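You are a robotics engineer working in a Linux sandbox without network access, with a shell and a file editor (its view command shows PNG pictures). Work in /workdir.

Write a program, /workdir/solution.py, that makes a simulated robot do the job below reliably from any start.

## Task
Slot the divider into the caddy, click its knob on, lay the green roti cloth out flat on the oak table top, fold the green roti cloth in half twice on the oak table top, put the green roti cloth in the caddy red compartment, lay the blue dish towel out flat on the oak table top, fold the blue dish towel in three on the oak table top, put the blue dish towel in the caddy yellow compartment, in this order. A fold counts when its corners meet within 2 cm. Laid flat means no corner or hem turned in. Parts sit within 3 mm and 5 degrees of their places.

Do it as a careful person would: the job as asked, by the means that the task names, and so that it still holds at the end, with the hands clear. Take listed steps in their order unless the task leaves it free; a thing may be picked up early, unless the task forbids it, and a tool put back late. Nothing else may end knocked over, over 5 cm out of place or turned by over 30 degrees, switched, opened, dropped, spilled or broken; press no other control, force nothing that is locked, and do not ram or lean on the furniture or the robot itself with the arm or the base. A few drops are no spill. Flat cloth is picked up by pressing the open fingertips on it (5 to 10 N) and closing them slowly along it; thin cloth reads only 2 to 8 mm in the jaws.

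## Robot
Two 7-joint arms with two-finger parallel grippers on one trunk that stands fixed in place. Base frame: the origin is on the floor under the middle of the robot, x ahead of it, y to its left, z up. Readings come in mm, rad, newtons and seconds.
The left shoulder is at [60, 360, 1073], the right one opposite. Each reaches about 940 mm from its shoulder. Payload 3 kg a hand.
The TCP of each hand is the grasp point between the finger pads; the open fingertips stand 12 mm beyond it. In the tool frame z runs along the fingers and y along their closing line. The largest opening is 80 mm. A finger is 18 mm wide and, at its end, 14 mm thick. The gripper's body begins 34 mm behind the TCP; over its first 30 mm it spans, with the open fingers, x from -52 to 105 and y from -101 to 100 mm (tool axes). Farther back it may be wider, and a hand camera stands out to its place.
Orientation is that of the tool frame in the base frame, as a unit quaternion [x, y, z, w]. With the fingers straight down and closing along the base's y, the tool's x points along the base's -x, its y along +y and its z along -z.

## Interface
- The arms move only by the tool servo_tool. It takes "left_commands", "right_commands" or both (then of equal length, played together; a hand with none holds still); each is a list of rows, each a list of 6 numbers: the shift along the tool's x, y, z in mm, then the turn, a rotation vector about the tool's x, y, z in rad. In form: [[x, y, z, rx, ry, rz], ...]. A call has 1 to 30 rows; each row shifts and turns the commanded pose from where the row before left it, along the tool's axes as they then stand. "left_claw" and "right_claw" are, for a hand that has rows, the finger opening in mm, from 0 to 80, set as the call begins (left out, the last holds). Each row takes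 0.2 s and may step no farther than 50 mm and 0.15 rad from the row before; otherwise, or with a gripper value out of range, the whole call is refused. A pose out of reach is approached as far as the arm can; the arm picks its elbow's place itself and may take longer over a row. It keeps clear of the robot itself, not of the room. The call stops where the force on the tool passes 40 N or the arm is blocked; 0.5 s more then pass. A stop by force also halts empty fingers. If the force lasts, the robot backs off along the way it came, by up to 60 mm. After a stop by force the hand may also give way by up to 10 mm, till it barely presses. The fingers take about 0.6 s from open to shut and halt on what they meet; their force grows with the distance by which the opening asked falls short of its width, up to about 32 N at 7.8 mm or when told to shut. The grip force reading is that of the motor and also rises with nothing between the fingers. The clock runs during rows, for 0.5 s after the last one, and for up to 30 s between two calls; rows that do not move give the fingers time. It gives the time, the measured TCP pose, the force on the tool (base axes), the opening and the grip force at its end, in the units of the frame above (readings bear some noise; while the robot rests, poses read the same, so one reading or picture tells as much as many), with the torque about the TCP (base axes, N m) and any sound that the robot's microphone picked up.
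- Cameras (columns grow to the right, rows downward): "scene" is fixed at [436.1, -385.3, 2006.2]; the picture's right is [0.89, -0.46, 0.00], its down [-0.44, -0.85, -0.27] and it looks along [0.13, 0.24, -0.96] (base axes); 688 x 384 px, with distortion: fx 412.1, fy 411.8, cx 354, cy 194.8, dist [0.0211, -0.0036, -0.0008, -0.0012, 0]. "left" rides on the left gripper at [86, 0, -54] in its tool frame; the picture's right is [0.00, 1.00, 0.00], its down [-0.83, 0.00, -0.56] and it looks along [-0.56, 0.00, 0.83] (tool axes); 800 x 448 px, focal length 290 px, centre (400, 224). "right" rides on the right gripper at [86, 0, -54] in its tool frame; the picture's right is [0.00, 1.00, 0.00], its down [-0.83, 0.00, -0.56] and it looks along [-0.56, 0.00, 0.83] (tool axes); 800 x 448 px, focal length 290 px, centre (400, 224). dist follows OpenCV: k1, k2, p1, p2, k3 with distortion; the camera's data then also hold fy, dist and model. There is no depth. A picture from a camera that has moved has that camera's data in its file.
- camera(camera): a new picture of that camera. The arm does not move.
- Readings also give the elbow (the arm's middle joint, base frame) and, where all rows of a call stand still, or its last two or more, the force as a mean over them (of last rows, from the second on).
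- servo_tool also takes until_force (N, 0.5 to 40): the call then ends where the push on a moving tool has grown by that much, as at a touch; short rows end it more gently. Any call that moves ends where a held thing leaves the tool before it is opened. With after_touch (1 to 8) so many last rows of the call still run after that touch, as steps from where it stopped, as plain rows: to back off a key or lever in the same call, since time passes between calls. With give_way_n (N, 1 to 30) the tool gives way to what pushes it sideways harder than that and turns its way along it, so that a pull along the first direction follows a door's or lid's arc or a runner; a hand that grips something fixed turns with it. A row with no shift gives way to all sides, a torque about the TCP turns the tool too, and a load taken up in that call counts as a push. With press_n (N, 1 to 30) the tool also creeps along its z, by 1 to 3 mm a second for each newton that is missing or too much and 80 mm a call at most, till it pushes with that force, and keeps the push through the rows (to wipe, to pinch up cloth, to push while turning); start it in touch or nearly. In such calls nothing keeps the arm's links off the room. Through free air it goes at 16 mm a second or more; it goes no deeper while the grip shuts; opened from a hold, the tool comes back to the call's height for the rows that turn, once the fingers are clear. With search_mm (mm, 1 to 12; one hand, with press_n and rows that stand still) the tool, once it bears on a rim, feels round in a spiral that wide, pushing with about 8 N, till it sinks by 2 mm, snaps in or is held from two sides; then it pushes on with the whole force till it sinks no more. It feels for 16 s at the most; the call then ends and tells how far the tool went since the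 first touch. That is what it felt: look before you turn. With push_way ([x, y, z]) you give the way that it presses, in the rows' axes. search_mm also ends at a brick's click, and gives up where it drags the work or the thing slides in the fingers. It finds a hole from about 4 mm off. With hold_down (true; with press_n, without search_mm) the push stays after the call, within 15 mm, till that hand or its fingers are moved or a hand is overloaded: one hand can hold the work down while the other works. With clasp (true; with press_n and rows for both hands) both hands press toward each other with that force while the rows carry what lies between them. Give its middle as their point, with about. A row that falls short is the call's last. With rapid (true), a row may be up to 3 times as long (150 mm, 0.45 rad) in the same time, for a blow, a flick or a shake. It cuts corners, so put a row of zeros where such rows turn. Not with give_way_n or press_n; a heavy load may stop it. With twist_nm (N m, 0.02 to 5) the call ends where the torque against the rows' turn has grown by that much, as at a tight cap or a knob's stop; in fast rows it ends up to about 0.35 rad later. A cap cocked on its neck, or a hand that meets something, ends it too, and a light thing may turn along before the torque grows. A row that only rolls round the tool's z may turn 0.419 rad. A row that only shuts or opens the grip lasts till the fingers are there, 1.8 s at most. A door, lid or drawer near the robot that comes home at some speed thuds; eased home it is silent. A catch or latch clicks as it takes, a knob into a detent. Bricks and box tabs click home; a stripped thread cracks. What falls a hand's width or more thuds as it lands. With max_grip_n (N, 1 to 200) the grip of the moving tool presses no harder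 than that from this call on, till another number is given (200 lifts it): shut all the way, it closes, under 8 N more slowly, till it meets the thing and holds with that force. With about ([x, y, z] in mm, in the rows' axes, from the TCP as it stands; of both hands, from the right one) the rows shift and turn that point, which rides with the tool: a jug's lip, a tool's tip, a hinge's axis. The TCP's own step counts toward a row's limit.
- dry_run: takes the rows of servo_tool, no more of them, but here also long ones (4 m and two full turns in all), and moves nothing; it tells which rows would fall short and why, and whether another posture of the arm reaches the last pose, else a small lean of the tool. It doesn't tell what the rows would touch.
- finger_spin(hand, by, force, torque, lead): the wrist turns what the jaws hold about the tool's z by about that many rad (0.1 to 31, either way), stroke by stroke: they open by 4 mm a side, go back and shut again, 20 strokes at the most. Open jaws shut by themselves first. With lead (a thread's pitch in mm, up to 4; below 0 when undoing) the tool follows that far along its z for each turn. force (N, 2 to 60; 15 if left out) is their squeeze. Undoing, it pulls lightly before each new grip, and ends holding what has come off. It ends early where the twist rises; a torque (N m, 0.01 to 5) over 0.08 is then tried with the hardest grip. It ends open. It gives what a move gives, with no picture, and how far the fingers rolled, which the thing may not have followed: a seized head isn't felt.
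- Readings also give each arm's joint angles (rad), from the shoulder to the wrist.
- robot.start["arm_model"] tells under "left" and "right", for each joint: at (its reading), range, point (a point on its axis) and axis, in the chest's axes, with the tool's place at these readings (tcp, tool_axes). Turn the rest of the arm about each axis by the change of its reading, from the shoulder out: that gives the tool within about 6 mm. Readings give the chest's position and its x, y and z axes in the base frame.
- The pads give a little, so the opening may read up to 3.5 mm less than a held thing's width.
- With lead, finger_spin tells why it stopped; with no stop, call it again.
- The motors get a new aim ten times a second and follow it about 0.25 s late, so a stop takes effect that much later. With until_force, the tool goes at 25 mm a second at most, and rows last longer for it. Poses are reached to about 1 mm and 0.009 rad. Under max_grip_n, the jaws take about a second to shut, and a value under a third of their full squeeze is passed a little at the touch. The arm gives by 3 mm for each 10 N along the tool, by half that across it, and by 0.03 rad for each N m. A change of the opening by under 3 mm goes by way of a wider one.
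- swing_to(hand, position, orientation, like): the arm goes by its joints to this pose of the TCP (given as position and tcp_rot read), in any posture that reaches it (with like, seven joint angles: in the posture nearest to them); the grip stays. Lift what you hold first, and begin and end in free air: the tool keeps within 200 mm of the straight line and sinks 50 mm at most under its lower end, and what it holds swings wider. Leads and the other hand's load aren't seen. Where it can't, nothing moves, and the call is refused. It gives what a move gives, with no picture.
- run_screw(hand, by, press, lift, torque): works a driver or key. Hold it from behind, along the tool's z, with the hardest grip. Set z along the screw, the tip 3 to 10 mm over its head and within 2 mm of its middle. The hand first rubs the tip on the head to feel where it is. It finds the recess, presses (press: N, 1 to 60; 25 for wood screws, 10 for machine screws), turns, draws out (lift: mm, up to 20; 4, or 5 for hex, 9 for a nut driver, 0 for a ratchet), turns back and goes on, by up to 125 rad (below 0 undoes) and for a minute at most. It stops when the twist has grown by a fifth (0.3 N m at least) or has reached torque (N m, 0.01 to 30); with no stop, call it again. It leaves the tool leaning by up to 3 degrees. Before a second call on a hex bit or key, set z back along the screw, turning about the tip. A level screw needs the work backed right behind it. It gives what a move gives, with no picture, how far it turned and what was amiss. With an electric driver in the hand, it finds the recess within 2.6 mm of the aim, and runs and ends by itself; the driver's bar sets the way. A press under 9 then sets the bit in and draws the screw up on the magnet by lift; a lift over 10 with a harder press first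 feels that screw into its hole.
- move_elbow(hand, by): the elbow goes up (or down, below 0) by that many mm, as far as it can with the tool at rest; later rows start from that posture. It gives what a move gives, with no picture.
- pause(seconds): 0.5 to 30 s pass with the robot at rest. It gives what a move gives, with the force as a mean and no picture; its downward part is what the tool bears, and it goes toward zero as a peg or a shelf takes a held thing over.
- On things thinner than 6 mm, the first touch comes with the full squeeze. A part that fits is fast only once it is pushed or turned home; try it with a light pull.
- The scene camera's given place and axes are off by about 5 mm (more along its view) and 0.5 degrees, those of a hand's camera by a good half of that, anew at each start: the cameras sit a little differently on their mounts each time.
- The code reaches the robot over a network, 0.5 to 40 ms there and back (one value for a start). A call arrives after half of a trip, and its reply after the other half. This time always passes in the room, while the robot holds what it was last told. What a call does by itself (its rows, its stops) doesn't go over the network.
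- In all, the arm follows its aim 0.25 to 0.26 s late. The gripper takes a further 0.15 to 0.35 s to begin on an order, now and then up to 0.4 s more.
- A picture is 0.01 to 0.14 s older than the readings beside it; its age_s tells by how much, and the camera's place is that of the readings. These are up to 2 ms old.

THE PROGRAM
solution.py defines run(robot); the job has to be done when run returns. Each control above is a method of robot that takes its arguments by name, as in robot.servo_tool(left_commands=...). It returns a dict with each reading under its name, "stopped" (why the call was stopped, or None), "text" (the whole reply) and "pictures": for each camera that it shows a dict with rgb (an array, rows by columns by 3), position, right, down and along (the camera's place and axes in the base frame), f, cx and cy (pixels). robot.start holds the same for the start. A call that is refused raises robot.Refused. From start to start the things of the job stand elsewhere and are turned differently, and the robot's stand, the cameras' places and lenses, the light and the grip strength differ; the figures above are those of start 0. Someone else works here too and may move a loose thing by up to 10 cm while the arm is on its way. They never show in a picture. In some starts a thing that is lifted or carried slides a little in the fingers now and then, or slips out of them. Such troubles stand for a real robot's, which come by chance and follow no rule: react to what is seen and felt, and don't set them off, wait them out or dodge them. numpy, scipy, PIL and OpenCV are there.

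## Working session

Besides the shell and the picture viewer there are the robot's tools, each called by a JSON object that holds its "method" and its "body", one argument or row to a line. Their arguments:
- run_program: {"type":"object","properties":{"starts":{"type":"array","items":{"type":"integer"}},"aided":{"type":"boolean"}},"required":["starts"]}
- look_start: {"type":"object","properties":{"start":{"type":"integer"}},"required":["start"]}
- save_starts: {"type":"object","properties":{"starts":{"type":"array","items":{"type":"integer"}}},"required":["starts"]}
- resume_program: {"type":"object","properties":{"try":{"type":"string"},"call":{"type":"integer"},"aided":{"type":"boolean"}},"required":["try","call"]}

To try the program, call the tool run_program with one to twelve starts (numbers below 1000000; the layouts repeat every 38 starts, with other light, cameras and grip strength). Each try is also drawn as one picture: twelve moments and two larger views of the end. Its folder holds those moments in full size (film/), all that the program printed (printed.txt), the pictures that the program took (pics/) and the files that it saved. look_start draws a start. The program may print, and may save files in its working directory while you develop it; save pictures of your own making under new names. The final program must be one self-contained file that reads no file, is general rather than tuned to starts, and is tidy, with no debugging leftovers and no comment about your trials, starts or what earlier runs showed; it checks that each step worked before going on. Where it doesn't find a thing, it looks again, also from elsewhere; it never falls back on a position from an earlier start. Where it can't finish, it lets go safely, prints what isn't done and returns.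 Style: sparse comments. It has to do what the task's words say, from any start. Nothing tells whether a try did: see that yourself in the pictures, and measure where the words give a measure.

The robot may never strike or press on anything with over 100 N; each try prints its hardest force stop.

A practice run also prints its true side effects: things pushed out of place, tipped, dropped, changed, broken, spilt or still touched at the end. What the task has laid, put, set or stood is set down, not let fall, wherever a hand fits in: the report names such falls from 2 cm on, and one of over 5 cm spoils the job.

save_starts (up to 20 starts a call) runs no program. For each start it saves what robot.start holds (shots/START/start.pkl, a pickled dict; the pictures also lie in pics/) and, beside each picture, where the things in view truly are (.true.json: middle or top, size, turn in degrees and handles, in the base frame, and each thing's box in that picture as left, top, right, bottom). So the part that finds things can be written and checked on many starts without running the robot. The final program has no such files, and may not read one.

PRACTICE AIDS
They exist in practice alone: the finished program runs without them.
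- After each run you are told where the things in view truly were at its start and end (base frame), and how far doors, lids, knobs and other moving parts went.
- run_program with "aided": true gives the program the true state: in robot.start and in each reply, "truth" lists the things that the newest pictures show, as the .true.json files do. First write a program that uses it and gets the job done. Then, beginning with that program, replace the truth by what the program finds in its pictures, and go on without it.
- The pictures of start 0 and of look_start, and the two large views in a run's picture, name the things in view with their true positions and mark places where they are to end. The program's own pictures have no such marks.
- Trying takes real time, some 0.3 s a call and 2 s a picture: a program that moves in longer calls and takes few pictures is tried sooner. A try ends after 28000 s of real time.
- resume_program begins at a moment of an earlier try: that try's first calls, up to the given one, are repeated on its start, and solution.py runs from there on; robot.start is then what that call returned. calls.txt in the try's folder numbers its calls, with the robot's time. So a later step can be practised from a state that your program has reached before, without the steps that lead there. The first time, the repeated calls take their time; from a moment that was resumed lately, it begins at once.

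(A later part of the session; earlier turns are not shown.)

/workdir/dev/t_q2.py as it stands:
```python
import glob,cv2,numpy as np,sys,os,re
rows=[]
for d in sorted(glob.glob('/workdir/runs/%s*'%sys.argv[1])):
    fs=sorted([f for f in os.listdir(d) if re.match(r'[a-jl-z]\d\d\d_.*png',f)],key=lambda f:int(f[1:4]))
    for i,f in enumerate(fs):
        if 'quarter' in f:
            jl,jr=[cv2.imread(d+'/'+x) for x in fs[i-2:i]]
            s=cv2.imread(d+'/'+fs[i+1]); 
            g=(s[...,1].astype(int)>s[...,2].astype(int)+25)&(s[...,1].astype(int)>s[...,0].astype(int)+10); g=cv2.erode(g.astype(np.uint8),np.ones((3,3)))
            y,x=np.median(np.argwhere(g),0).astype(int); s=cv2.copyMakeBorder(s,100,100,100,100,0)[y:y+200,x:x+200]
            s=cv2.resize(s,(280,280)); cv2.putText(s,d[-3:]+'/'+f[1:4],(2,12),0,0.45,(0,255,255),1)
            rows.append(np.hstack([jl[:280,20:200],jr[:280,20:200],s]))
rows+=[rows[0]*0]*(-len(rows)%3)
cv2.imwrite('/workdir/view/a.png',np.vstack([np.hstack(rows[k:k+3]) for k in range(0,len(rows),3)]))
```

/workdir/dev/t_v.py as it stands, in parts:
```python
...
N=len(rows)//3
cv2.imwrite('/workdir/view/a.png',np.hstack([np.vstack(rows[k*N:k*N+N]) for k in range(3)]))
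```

View /workdir/view/b.png

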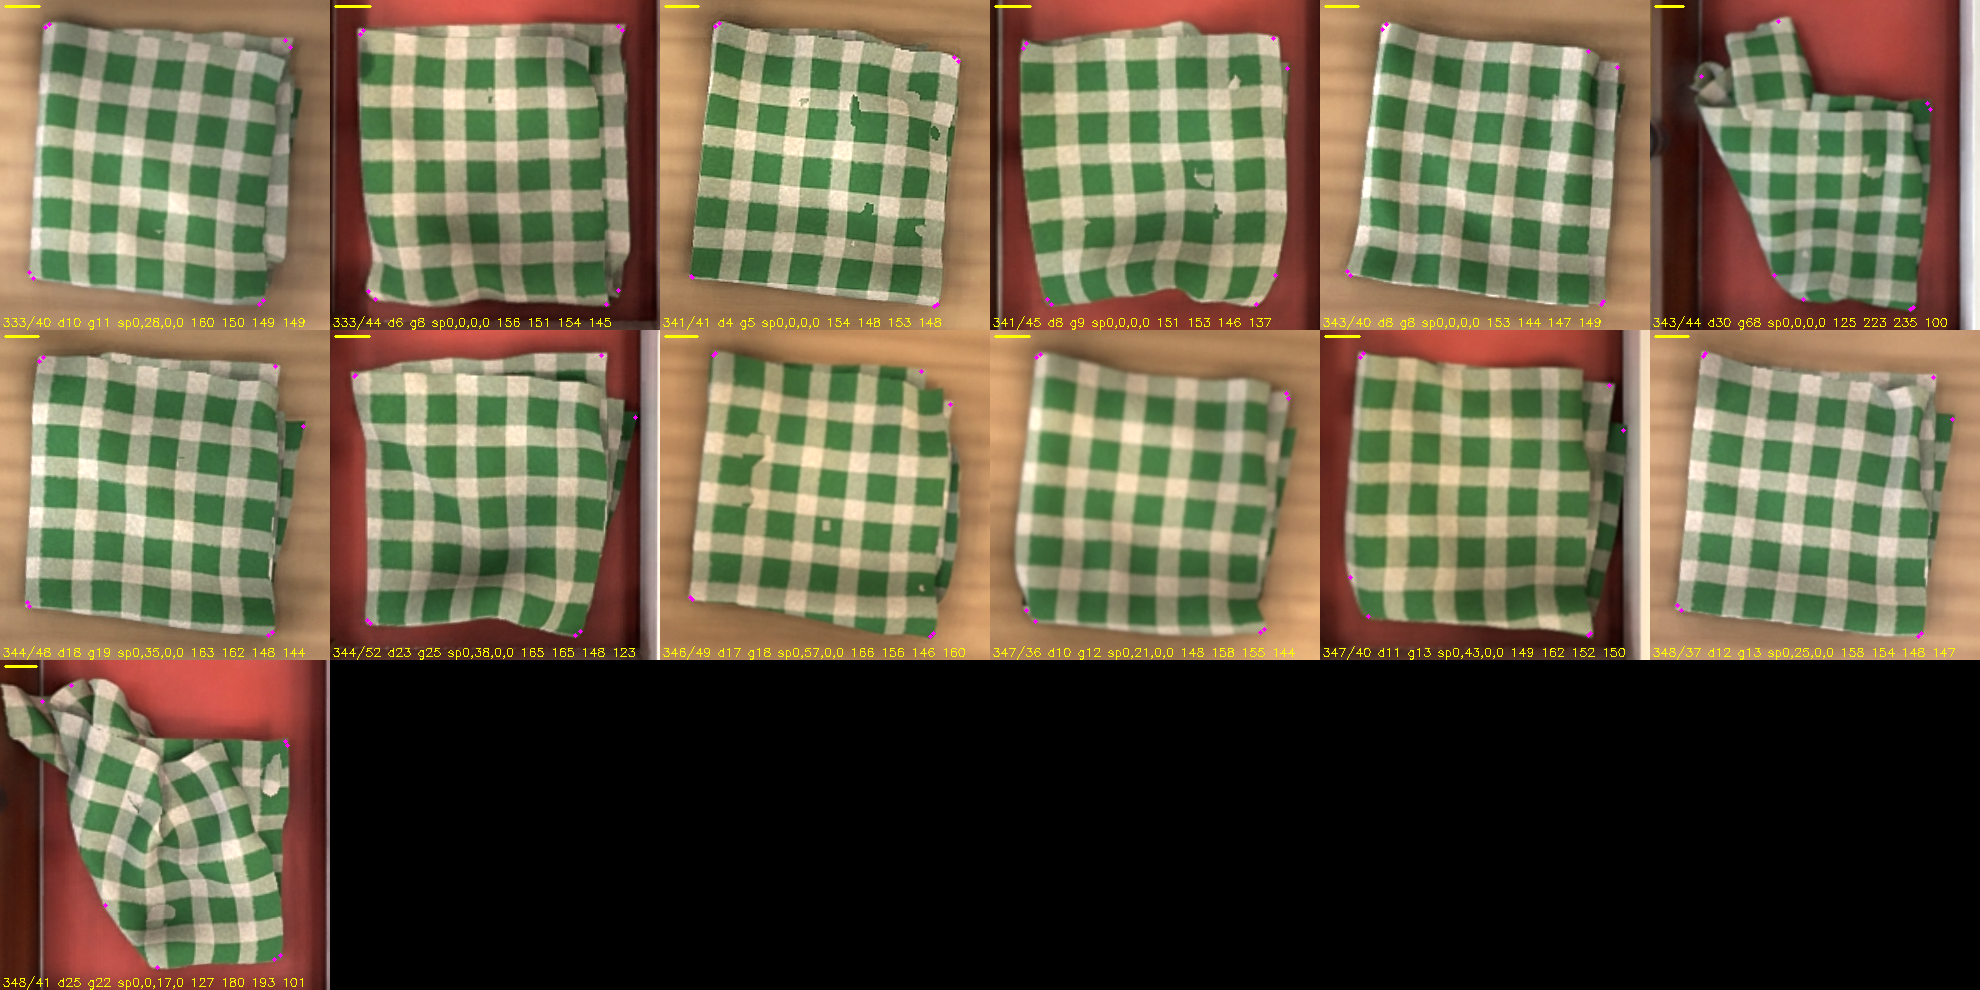

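```bash
cd /workdir; cat > dev/t_v2.py <<'E'
import glob,cv2,numpy as np,sys,os
rows=[]
for f in sorted(glob.glob('/workdir/runs/050_*/p*_Z_a_r.png')):
    d,n=os.path.dirname(f),int(os.path.basename(f)[1:4]); g=lambda k:cv2.imread(glob.glob(d+'/[pj]%03d_*'%(n+k))[0])
    print(d,n,g(0).shape,g(5).shape)
    j=g(5); j=cv2.resize(j,(int(j.shape[1]*170/j.shape[0]),170))
    im=np.hstack([g(k)[30:200,290:510] for k in range(4)]+[j])
    im=(255*(im/255.)**0.7).astype(np.uint8)
    cv2.putText(im,'%s/%d'%(d[-3:],n),(2,165),0,0.45,(0,255,255),1); rows.append(im)
rows+=[rows[0]*0]*(len(rows)%2)
N=len(rows)//2
cv2.imwrite('/workdir/view/a.png',np.hstack([np.vstack(rows[k*N:k*N+N]) for k in range(2)]))
E
python dev/t_v2.py; diff dev/old_p4_v048.py dev/p4_fold.py; grep -n "def pinch" -A28 dev/old_p3_v048.py
```

```text
/workdir/runs/050_start333 15 (448, 800, 3) (280, 220, 3)
/workdir/runs/050_start341 13 (448, 800, 3) (280, 220, 3)
/workdir/runs/050_start343 15 (448, 800, 3) (280, 220, 3)
/workdir/runs/050_start344 13 (448, 800, 3) (280, 220, 3)
/workdir/runs/050_start344 21 (448, 800, 3) (280, 220, 3)
/workdir/runs/050_start346 13 (448, 800, 3) (280, 220, 3)
/workdir/runs/050_start346 21 (448, 800, 3) (280, 220, 3)
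/workdir/runs/050_start347 13 (448, 800, 3) (280, 220, 3)
/workdir/runs/050_start348 12 (448, 800, 3) (280, 220, 3)
150a151,169
>     def raise_ridge(self, grips, opening):
>         """Narrow jaws start the crease on its line, from the closed side on; the right hand then straddles its open end."""
>         a, (left, _), (right, R) = self.arms, grips['left'], grips['right']
>         inner, outer = {'right': (left + 104 * unit(right - left), R)}, {'right': (right, R)}
>         self.touch({**grips, **inner}, NARROW)
>         a.move(above(inner, 16))
>         self.press(['left'], 8, level=True)
>         for closed in (4, 9, 16, 26):
>             a.hold(['left'], claw=NARROW - closed, press_n=8)
>         a.feel(above(inner, 5), 5)
>         self.press(grips, 10, level=True)
>         spy(self, 'Z_a')  #dbg
>         for closed in (4, 8, 14):
>             a.hold(grips, claw={'right': NARROW - closed}, press_n=10)
>         spy(self, 'Z_b', ['right'])  #dbg
>         a.move(above(inner, 14))
>         a.move(above(outer, 14), claw=opening, step=10)
>         a.feel(above(outer, 5), 5)
> 
156c175
<             hang = (SIZE[self.colour][0] - opening) / 2
---
>             hang = (SIZE[self.colour][0] - NARROW) / 2
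160,161c179,180
<         tries = (56, 6), (62, 12), (46, 12), (54, 9)
<         stops, sweep = self.lift(q, plans, tries, 0.1, steps=SLOWLY[:5], thinnest=(0.2, 1.35), thickest=6.5, lead=18)
---
>         tries = (56, 9), (50, 11), (44, 9)
>         stops, sweep = self.lift(q, plans, tries, 0.17, steps=SLOWLY[:6], thickest=6.5, approach=self.raise_ridge)
173c192
<         a, hang = self.arms, 95
---
>         a, hang = self.arms, 109
175c194
<         p = (q[0] + q[3]) / 2 + 21 * inward
---
>         p = (q[0] + q[3]) / 2 + 14 * inward
179c198
<         down = (-back, hang + 70, -0.3), (-back, hang + 20, -0.3), (-5, hang - 8, -0.2), (53, 46, tilt / 2), (73, 30, tilt)
---
>         down = (-back, hang + 70, -0.3), (-back, hang + 20, -0.3), (-5, hang - 8, -0.2), (64, 46, tilt / 2), (85, 30, tilt)
197c216
<         if not self.pinch({'right': (grip[0][:2], grip[1])}, 60, SLOWLY, perp(unit(q[0] - q[3]))):
---
>         if not self.pinch({'right': (grip[0][:2], grip[1])}, 46, SLOWLY[:5], perp(unit(q[0] - q[3]))):
119:    def pinch(self, grips, opening, steps=(), still=(0, 0), thinnest=(0.2, 0.2), thickest=26, lead=0):
120-        """Press on the cloth and close, first by small steps, in which the finger toward `still` stays put.
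121-        With lead, the left hand first closes that far alone, so that a ridge runs out to the right one.
122-        True if each hand has a fold of cloth that is not wedged; else the fingers smooth it out again."""
123-        a = self.arms
124-        self.touch(grips, opening)
125-        self.press(grips, 8, level=bool(steps))
126-        if lead:
127-            a.move(a.shifted(['right'], 12 * UP))
128-            for closed in (lead / 4, lead / 2, lead):
129-                a.hold(['left'], claw=opening - closed, press_n=8)
130-            a.feel(a.shifted(['right'], -12 * UP), 5)
131-            self.press(grips, 8, level=True)
132-        if len(steps) == 5: wide_spy(self, 'seed')  #dbg
133-        for step, closed in zip(steps, np.cumsum(steps)):
134-            claw = {h: opening - closed for h in grips if h == 'right' or closed > lead}
135-            a.play(a.route([a.shifted(grips, at(still, 0) * step / 2)]), claw=claw, press_n=8)
136-        for _ in range(2):
137-            if a.hold(grips, 3, claw=GENTLY, press_n=8):
138-                break
139-        say(a, 'pinch')  #dbg
140-        log('widths', opening, [a.width(h) for h in grips])  #dbg
141-        if getattr(self, 'peek', 0): jaws(self, grips); print('w', *[a.width(h) for h in grips], end=' ')  #dbg
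142-        if all(GENTLY + least < a.width(h) < thickest for h, least in zip(HANDS, thinnest) if h in grips):
143-            return True
144-        print('MISS', end=' ')  #dbg
145-        a.hold(grips, 4, claw=opening, press_n=6)
146-        return False
147-
```

View /workdir/view/a.png

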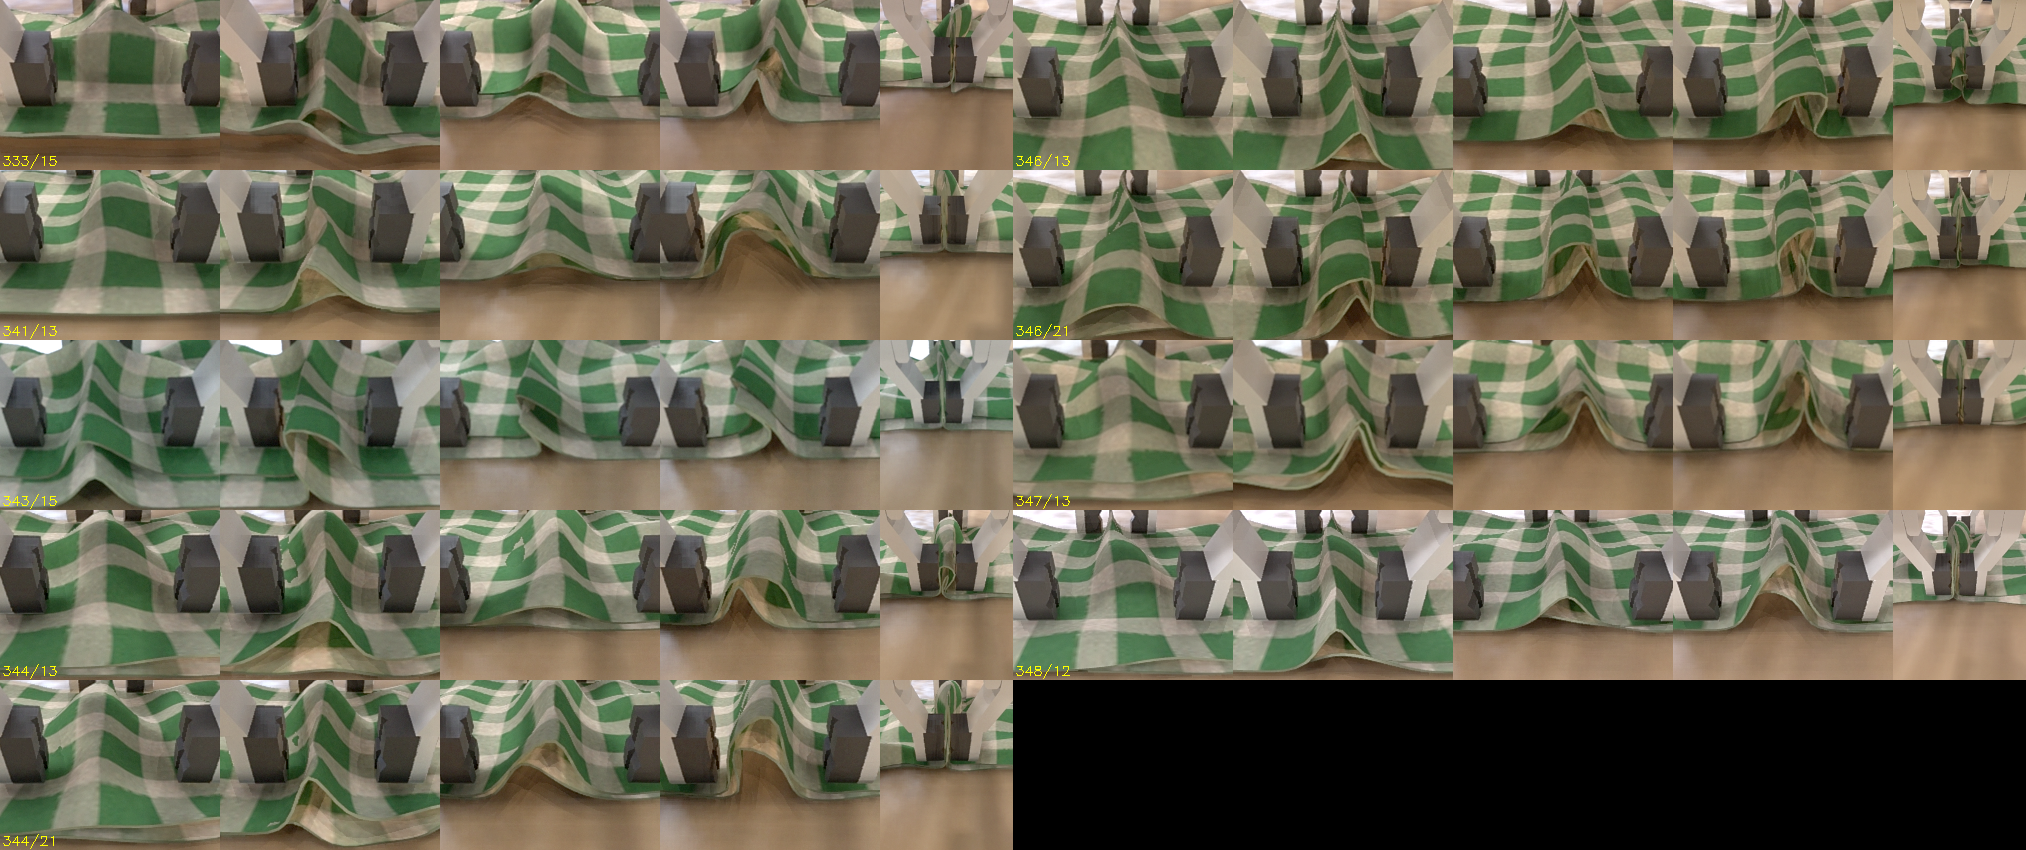

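```bash
cd /workdir; cat > dev/t_v3.py <<'E'
import glob,cv2,numpy as np,sys,os
rows=[]
for d in sorted(glob.glob('/workdir/runs/050_*')):
  for c in sorted(glob.glob(d+'/c*_quarter.png')):
    n=int(os.path.basename(c)[1:4])
    j=cv2.imread(glob.glob(d+'/j%03d_*'%(n-1))[0])[20:170,50:170]
    j=cv2.resize(j,None,fx=2.6,fy=2.6,interpolation=cv2.INTER_CUBIC); j=(255*(j/255.)**0.55).astype(np.uint8)
    k=cv2.imread(c); print(k.shape); k=cv2.resize(k,(int(k.shape[1]*390/k.shape[0]),390))
    im=np.hstack([j,k])
    cv2.putText(im,'%s/%d'%(d[-3:],n),(2,15),0,0.5,(0,255,255),1); rows.append(im)
rows+=[rows[0]*0]*(len(rows)%2)
N=len(rows)//2
im=np.hstack([np.vstack(rows[k*N:k*N+N]) for k in range(2)])
print(im.shape)
cv2.imwrite('/workdir/view/b.png',im)
E
python dev/t_v3.py; python dev/t_q2.py 048_; grep -n "def closeups" -A22 dev/x_dbg.py
```

```text
(448, 800, 3)
(448, 800, 3)
(448, 800, 3)
(448, 800, 3)
(448, 800, 3)
(448, 800, 3)
(448, 800, 3)
(1560, 2016, 3)
51:def closeups(F, q, tag, outs=None):  #dbg
52-    a = F.arms  #dbg
53-    if not CLOSE or tag in ('in', 'half'): return  #dbg
54-    ks = [np.argmin(q @ sum(outs))] if tag == 'quarter' else [0, 3] if 0 else []  #dbg
55-    for k in ks:  #dbg
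56-        d = unit(unit(q[(k + 1) % 4] - q[k]) + unit(q[k - 1] - q[k]))  #dbg
57-        pose = a.stretched('left', over(q[k] + 5 * d, 26), tool(heading(d)))  #dbg
58-        up = {'left': (pose[0] + 70 * UP, pose[1])}  #dbg
59-        if abs(a.roll('left', *pose)) < 2.7 and a.can(up, {'left': pose}):  #dbg
60-            a.move(a.rise(90), up, {'left': pose}, claw=80)  #dbg
61-            COUNT[0] += 1; v = a.look('left')  #dbg
62-            im = np.ascontiguousarray(v.rgb[:, :, ::-1]); im = np.clip(im * (210 / np.percentile(im, 98)), 0, 255).astype(np.uint8)  #dbg
63-            ring = np.int32(v.project(np.array([at(q[k] + 20 * way(t), TOP + 2) for t in np.arange(0, 6.28, 0.15)])))  #dbg
64-            for u in ring: cv2.circle(im, tuple(map(int, u)), 0, (0, 0, 255), 1)  #dbg
65-            cv2.imwrite('c%03d_%s.png' % (COUNT[0], tag), im[::-1, ::-1])  #dbg
66-CLOSE = True  #dbg
67-def spy(F, tag, hands=HANDS):  #dbg
68-    for h in hands:  #dbg
69-        COUNT[0] += 1; im = F.arms.look(h).rgb[::-1, ::-1, ::-1]  #dbg
70-        cv2.imwrite('p%03d_%s_%s.png' % (COUNT[0], tag, h[0]), np.clip(im * (210 / np.percentile(im, 98)), 0, 255).astype(np.uint8))  #dbg
71-def watch(F, h, down):  #dbg
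72-    a = F.arms  #dbg
73-    for part in (down[:2], down[2:4], down[4:]):  #dbg
```

View /workdir/view/b.png

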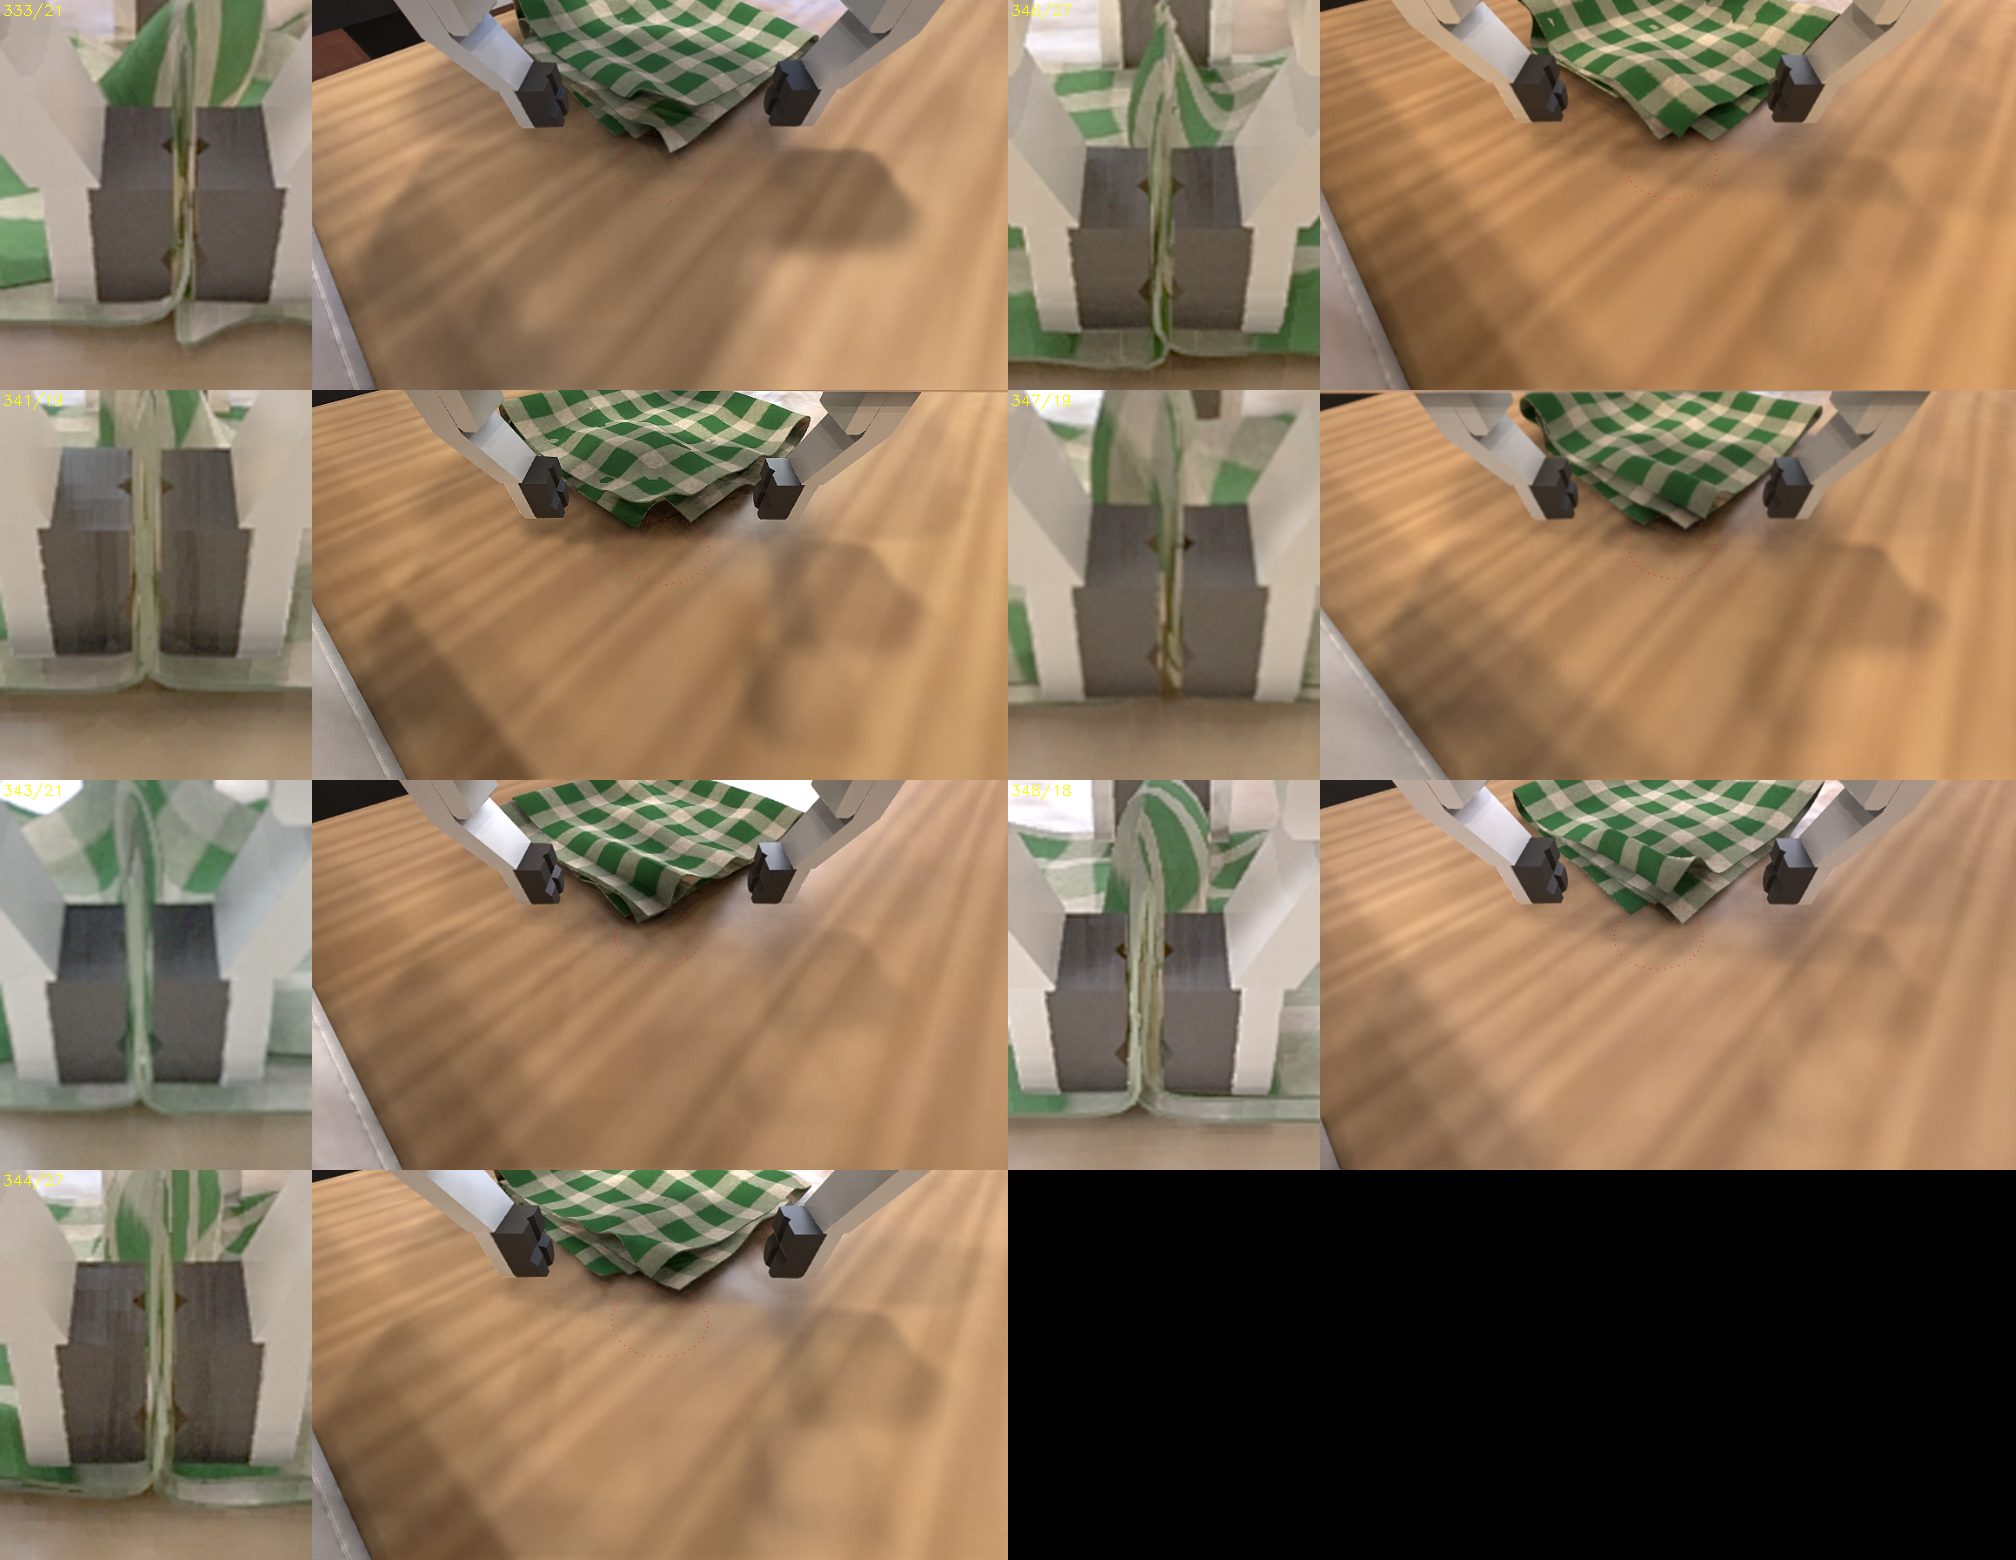

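View /workdir/view/a.png

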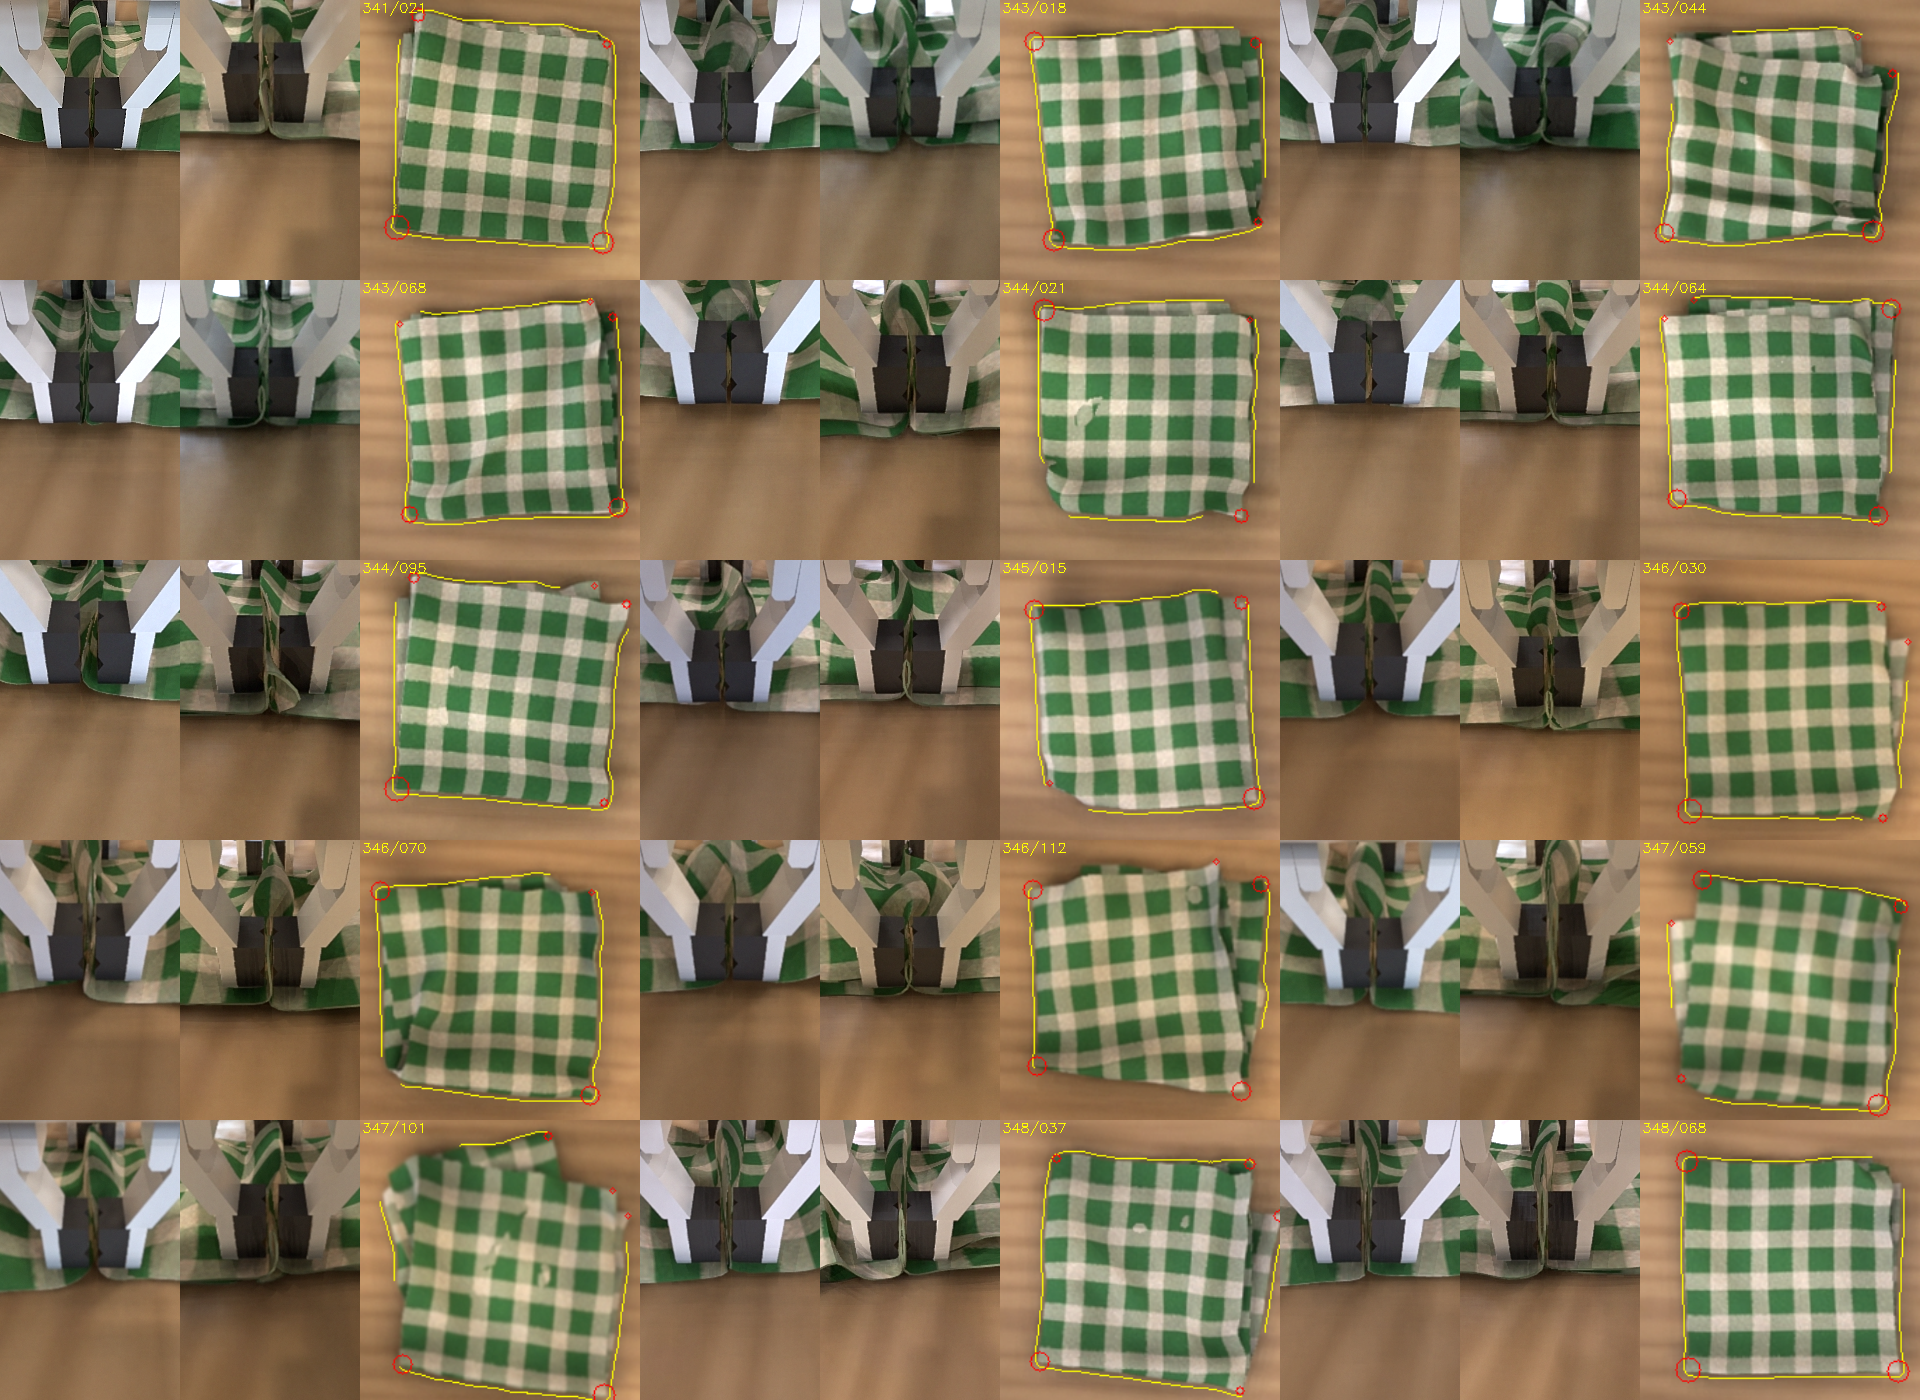

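```bash
cd /workdir; sed -n 1,284p dev/p0_core.py | grep -v "^$" | sed -n 60,250p; tail -75 runs/050_start348/calls.txt | head -45 | cut -c1-200
```

```text
        self.origin, self.axes = p + A @ mount[:3], A @ Rot.from_rotvec(mount[3:6]).as_matrix()
    def project(self, P):
        c = (np.asarray(P, float) - self.origin) @ self.axes
        return np.where(c[..., 2:] > 5, self.centre + self.f * c[..., :2] / np.maximum(c[..., 2:], 5), -1e4)
    def ray(self, uv):
        q = (np.asarray(uv, float) - self.centre) / self.f
        return np.concatenate([q, np.ones_like(q[..., :1])], -1) @ self.axes.T
    def hit(self, uv, z):
        d = self.ray(uv)
        return self.origin + d * (z - self.origin[2]) / np.minimum(d[..., 2:], -1e-3)
    def clear(self, uv):
        """Pixels inside the picture that the fingers do not cover."""
        h, w = self.rgb.shape[:2]
        u, v = uv[..., 0], uv[..., 1]
        side = np.abs(u - self.centre[0])
        free = (v < 290) | (side < 1.35 * self.width - 18) | (side > 1.5 * self.width + 62 + 0.9 * (v - 290))
        return free & (u > 1) & (u < w - 2) & (v > 1) & (v < h - 2)
    def plan(self, lo, hi, z, cell=1.0):
        """The picture laid on the level z: columns run along x from lo, rows along y."""
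        X, Y = np.meshgrid(np.arange(lo[0], hi[0], cell), np.arange(lo[1], hi[1], cell))
        uv = self.project(np.dstack([X, Y, np.full_like(X, z)])).astype(np.float32)
        return cv2.remap(self.rgb, uv, None, cv2.INTER_LINEAR), self.clear(uv)
class Arms:
    def __init__(self, robot):
        self.robot = robot
        self.read = robot.start
        self.aim = {h: self.pose(h) for h in HANDS}
        self.mount = {h: np.zeros(6) for h in HANDS}
        chest = np.array(robot.start['chest position'], float)
        self.shoulder = {h: chest + robot.start['arm_model'][h]['point'][0] for h in HANDS}
    def pose(self, h):
        return np.array(self.read[h + '_position'], float), Rot.from_quat(self.read[h + '_tcp_rot']).as_matrix()
    def width(self, h):
        return self.read[h + '_width']
    def force(self, h):
        return np.array(self.read.get(h + '_mean force', self.read[h + '_ft_force']), float)
    def wrist(self, h, p, R):
        back = p - 207 * R[:, 2]
        out = back - self.shoulder[h]
        return back - 88 * unit(out - R[:, 2] * (out @ R[:, 2]))
    def spare(self, h, p, R):
        """How much reach is left at this pose."""
        d = norm(self.wrist(h, p, R) - self.shoulder[h])
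        return min(STRETCH - d, d - 235)
    def roll(self, h, p, R):
        """The last joint's turn away from the middle of its range."""
        return wrap(yaw_of(R) - heading(p - self.shoulder[h]) + SIDE[h] * 0.785)
    def radius(self, h, p):
        return norm(p[:2] - self.shoulder[h][:2])
    def line(self, h, a, b, step=48.0, rows=1):
        (p, R), (q, S) = a, b
        swing = wrap(heading(q - self.shoulder[h]) - heading(p - self.shoulder[h]))
        spin = self.roll(h, q, S) - self.roll(h, p, R) + swing
        leans = [Rot.from_matrix(M @ (turn(UP, yaw_of(M)) @ DOWN).T).as_rotvec() for M in (R, S)]
        n = max(rows, math.ceil(max(norm(q - p) / step, math.hypot(spin, norm(leans[1] - leans[0])) / 0.135)))
        return [(p + (q - p) * t, Rot.from_rotvec(leans[0] * (1 - t) + leans[1] * t).as_matrix()
                 @ turn(UP, yaw_of(R) + spin * t) @ DOWN) for t in np.arange(1, n + 1) / n]
    def route(self, stops, step=48.0):
        """Row-by-row poses through stops, each a dict of hand: pose; the hands keep pace."""
        now = {h: self.aim[h] for stop in stops for h in stop}
        paths = {h: [] for h in now}
        for stop in filter(None, stops):
            goal = {**now, **stop}
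            n = max(len(self.line(h, now[h], goal[h], step)) for h in now)
            for h in now:
                paths[h] += self.line(h, now[h], goal[h], step, n)
            now = goal
        return paths
    def rows(self, h, path):
        out = []
        for (p, R), (q, S) in zip([self.aim[h]] + path, path):
            out.append([float(v) for v in np.r_[R.T @ (q - p), Rot.from_matrix(R.T @ S).as_rotvec()]])
        return out
    def play(self, paths, claw=None, **options):
        """Run the paths; True if they were run to their end."""
        for k in range(0, len(next(iter(paths.values()))), 30):
            args = dict(options)
            for h, path in paths.items():
                args[h + '_commands'] = self.rows(h, path[k:k + 30])
                opening = claw.get(h) if isinstance(claw, dict) else claw
                if opening is not None and k == 0:
                    args[h + '_claw'] = float(opening)
            try:
                self.read = self.robot.servo_tool(**args)
            except self.robot.Refused as reason:
                raise Trouble(str(reason)) from reason
            done = not self.read['stopped'] and 'out of reach' not in self.read['text']
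            for h, path in paths.items():
                exact = done and 'press_n' not in options
                p, R = path[k:k + 30][-1]
                q, S = self.pose(h)
                self.aim[h] = (p if exact else q), (R if exact or Rot.from_matrix(R.T @ S).magnitude() < 0.025 else S)
            if not done:
                say(self, 'ended')  #dbg
                return False
        return True
    def move(self, *stops, step=48.0, **options):
        if not self.play(self.route(stops, step), **options):
            raise Trouble(self.read['stopped'] or 'a pose was out of reach')
    def feel(self, stop, newtons, step=10.0):
        """Move toward stop until something pushes back; True if it did."""
        return not self.play(self.route([stop], step), until_force=newtons) and bool(self.read['stopped'])
    def corrected(self, h, pose):
        """The pose to ask for so that the hand, with its present error, gets to this one."""
        (p, R), (q, S) = self.aim[h], self.pose(h)
        return pose[0] + p - q, R @ S.T @ pose[1]
    def steer(self, h, pose, newtons):
        return self.feel({h: self.corrected(h, pose)}, newtons, 5.0)
    def can(self, *stops):
        paths = self.route(stops, 120.0)
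        every = -(-len(next(iter(paths.values()))) // 30)
        args = {h + '_commands': self.rows(h, path[::-every][::-1]) for h, path in paths.items()}
        try:
            return 'fall short' not in self.robot.dry_run(**args)['text']
        except self.robot.Refused:
            return False
    def rise(self, height=125):
        return {h: (at(p, max(TOP + height, p[2])), R) for h, (p, R) in self.aim.items()}
    def shifted(self, hands, by):
        return {h: (self.aim[h][0] + by, self.aim[h][1]) for h in hands}
    def hold(self, hands, rows=1, **options):
        return self.play({h: [self.aim[h]] * rows for h in hands}, **options)
    def stretched(self, h, p, R, most=0.35):
        """The pose, leaning outward as far as the reach calls for."""
        axis = np.cross(p - self.shoulder[h], UP)
        for lean in np.arange(0, most + 0.01, 0.025):
            S = turn(axis, lean) @ R
            if self.spare(h, p, S) > 6:
                break
        return p, S
    def nearer(self, h, p, R):
        """The pose, drawn toward the middle of the hand's reach as far as need be."""
        home = self.shoulder[h] + vec(500, 0, 0)
        while self.spare(h, p, R) < 12 and norm((home - p)[:2]) > 20:
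            p = p + at(10 * unit((home - p)[:2]), 0)
        return p, R
    def untwist(self, h, p, R):
        """Swing to a pose in the plain elbow-up posture."""
        like = [-SIDE[h] * heading(p - self.shoulder[h]), 0.1, 0.0, 2.1, 0.0, 0.95, SIDE[h] * self.roll(h, p, R) - 0.785]
        try:
            self.read = self.robot.swing_to(hand=h, position=p.tolist(), orientation=Rot.from_matrix(R).as_quat().tolist(), like=like)
            self.aim[h] = self.pose(h)
        except self.robot.Refused:
            print('REFUSED', end=' ')  #dbg
            self.play(self.route([{h: (p, R)}]))
        say(self, 'untwist')  #dbg
    def relax(self):
        """Undo a twist that has crept into an upper arm."""
        for h in HANDS:
            if abs(self.read[h + '_joint angles'][2]) > 1.1:
                print('relax', end=' ')  #dbg
                self.untwist(h, *self.aim[h])
    def look(self, h):
        reply = self.robot.camera(camera=h)
        self.truth = reply.get('truth')  #dbg
        view = View(reply['pictures'][h], self.pose(h), self.width(h), self.mount[h])
        keep(view, h)  #dbg
        return view
134 231.2 s dry_run
135 236.1 s servo_tool
136 237.1 s servo_tool
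137 238.6 s servo_tool
138 239.9 s servo_tool
139 241.2 s servo_tool
140 242.8 s servo_tool
141 244.5 s servo_tool
142 245.9 s servo_tool
143 247.0 s servo_tool
144 248.0 s servo_tool
145 249.3 s servo_tool
146 250.7 s servo_tool
147 252.0 s servo_tool
148 253.3 s servo_tool
149 254.6 s servo_tool
150 254.7 s camera
151 254.7 s camera
152 256.3 s servo_tool
153 258.1 s servo_tool
154 259.7 s servo_tool
155 259.7 s camera
156 260.5 s servo_tool
157 261.6 s servo_tool
158 262.7 s servo_tool
159 264.0 s servo_tool
160 264.0 s camera
161 265.2 s servo_tool
162 266.8 s servo_tool
163 268.3 s servo_tool
164 268.3 s camera
165 270.0 s servo_tool
166 271.5 s servo_tool
167 272.9 s servo_tool
168 278.8 s servo_tool
169 278.9 s camera
170 278.9 s camera
171 282.2 s servo_tool
172 283.4 s servo_tool
173 286.5 s servo_tool
174 288.4 s servo_tool
175 291.9 s servo_tool
176 292.0 s camera
177 292.2 s dry_run
178 298.7 s servo_tool
```

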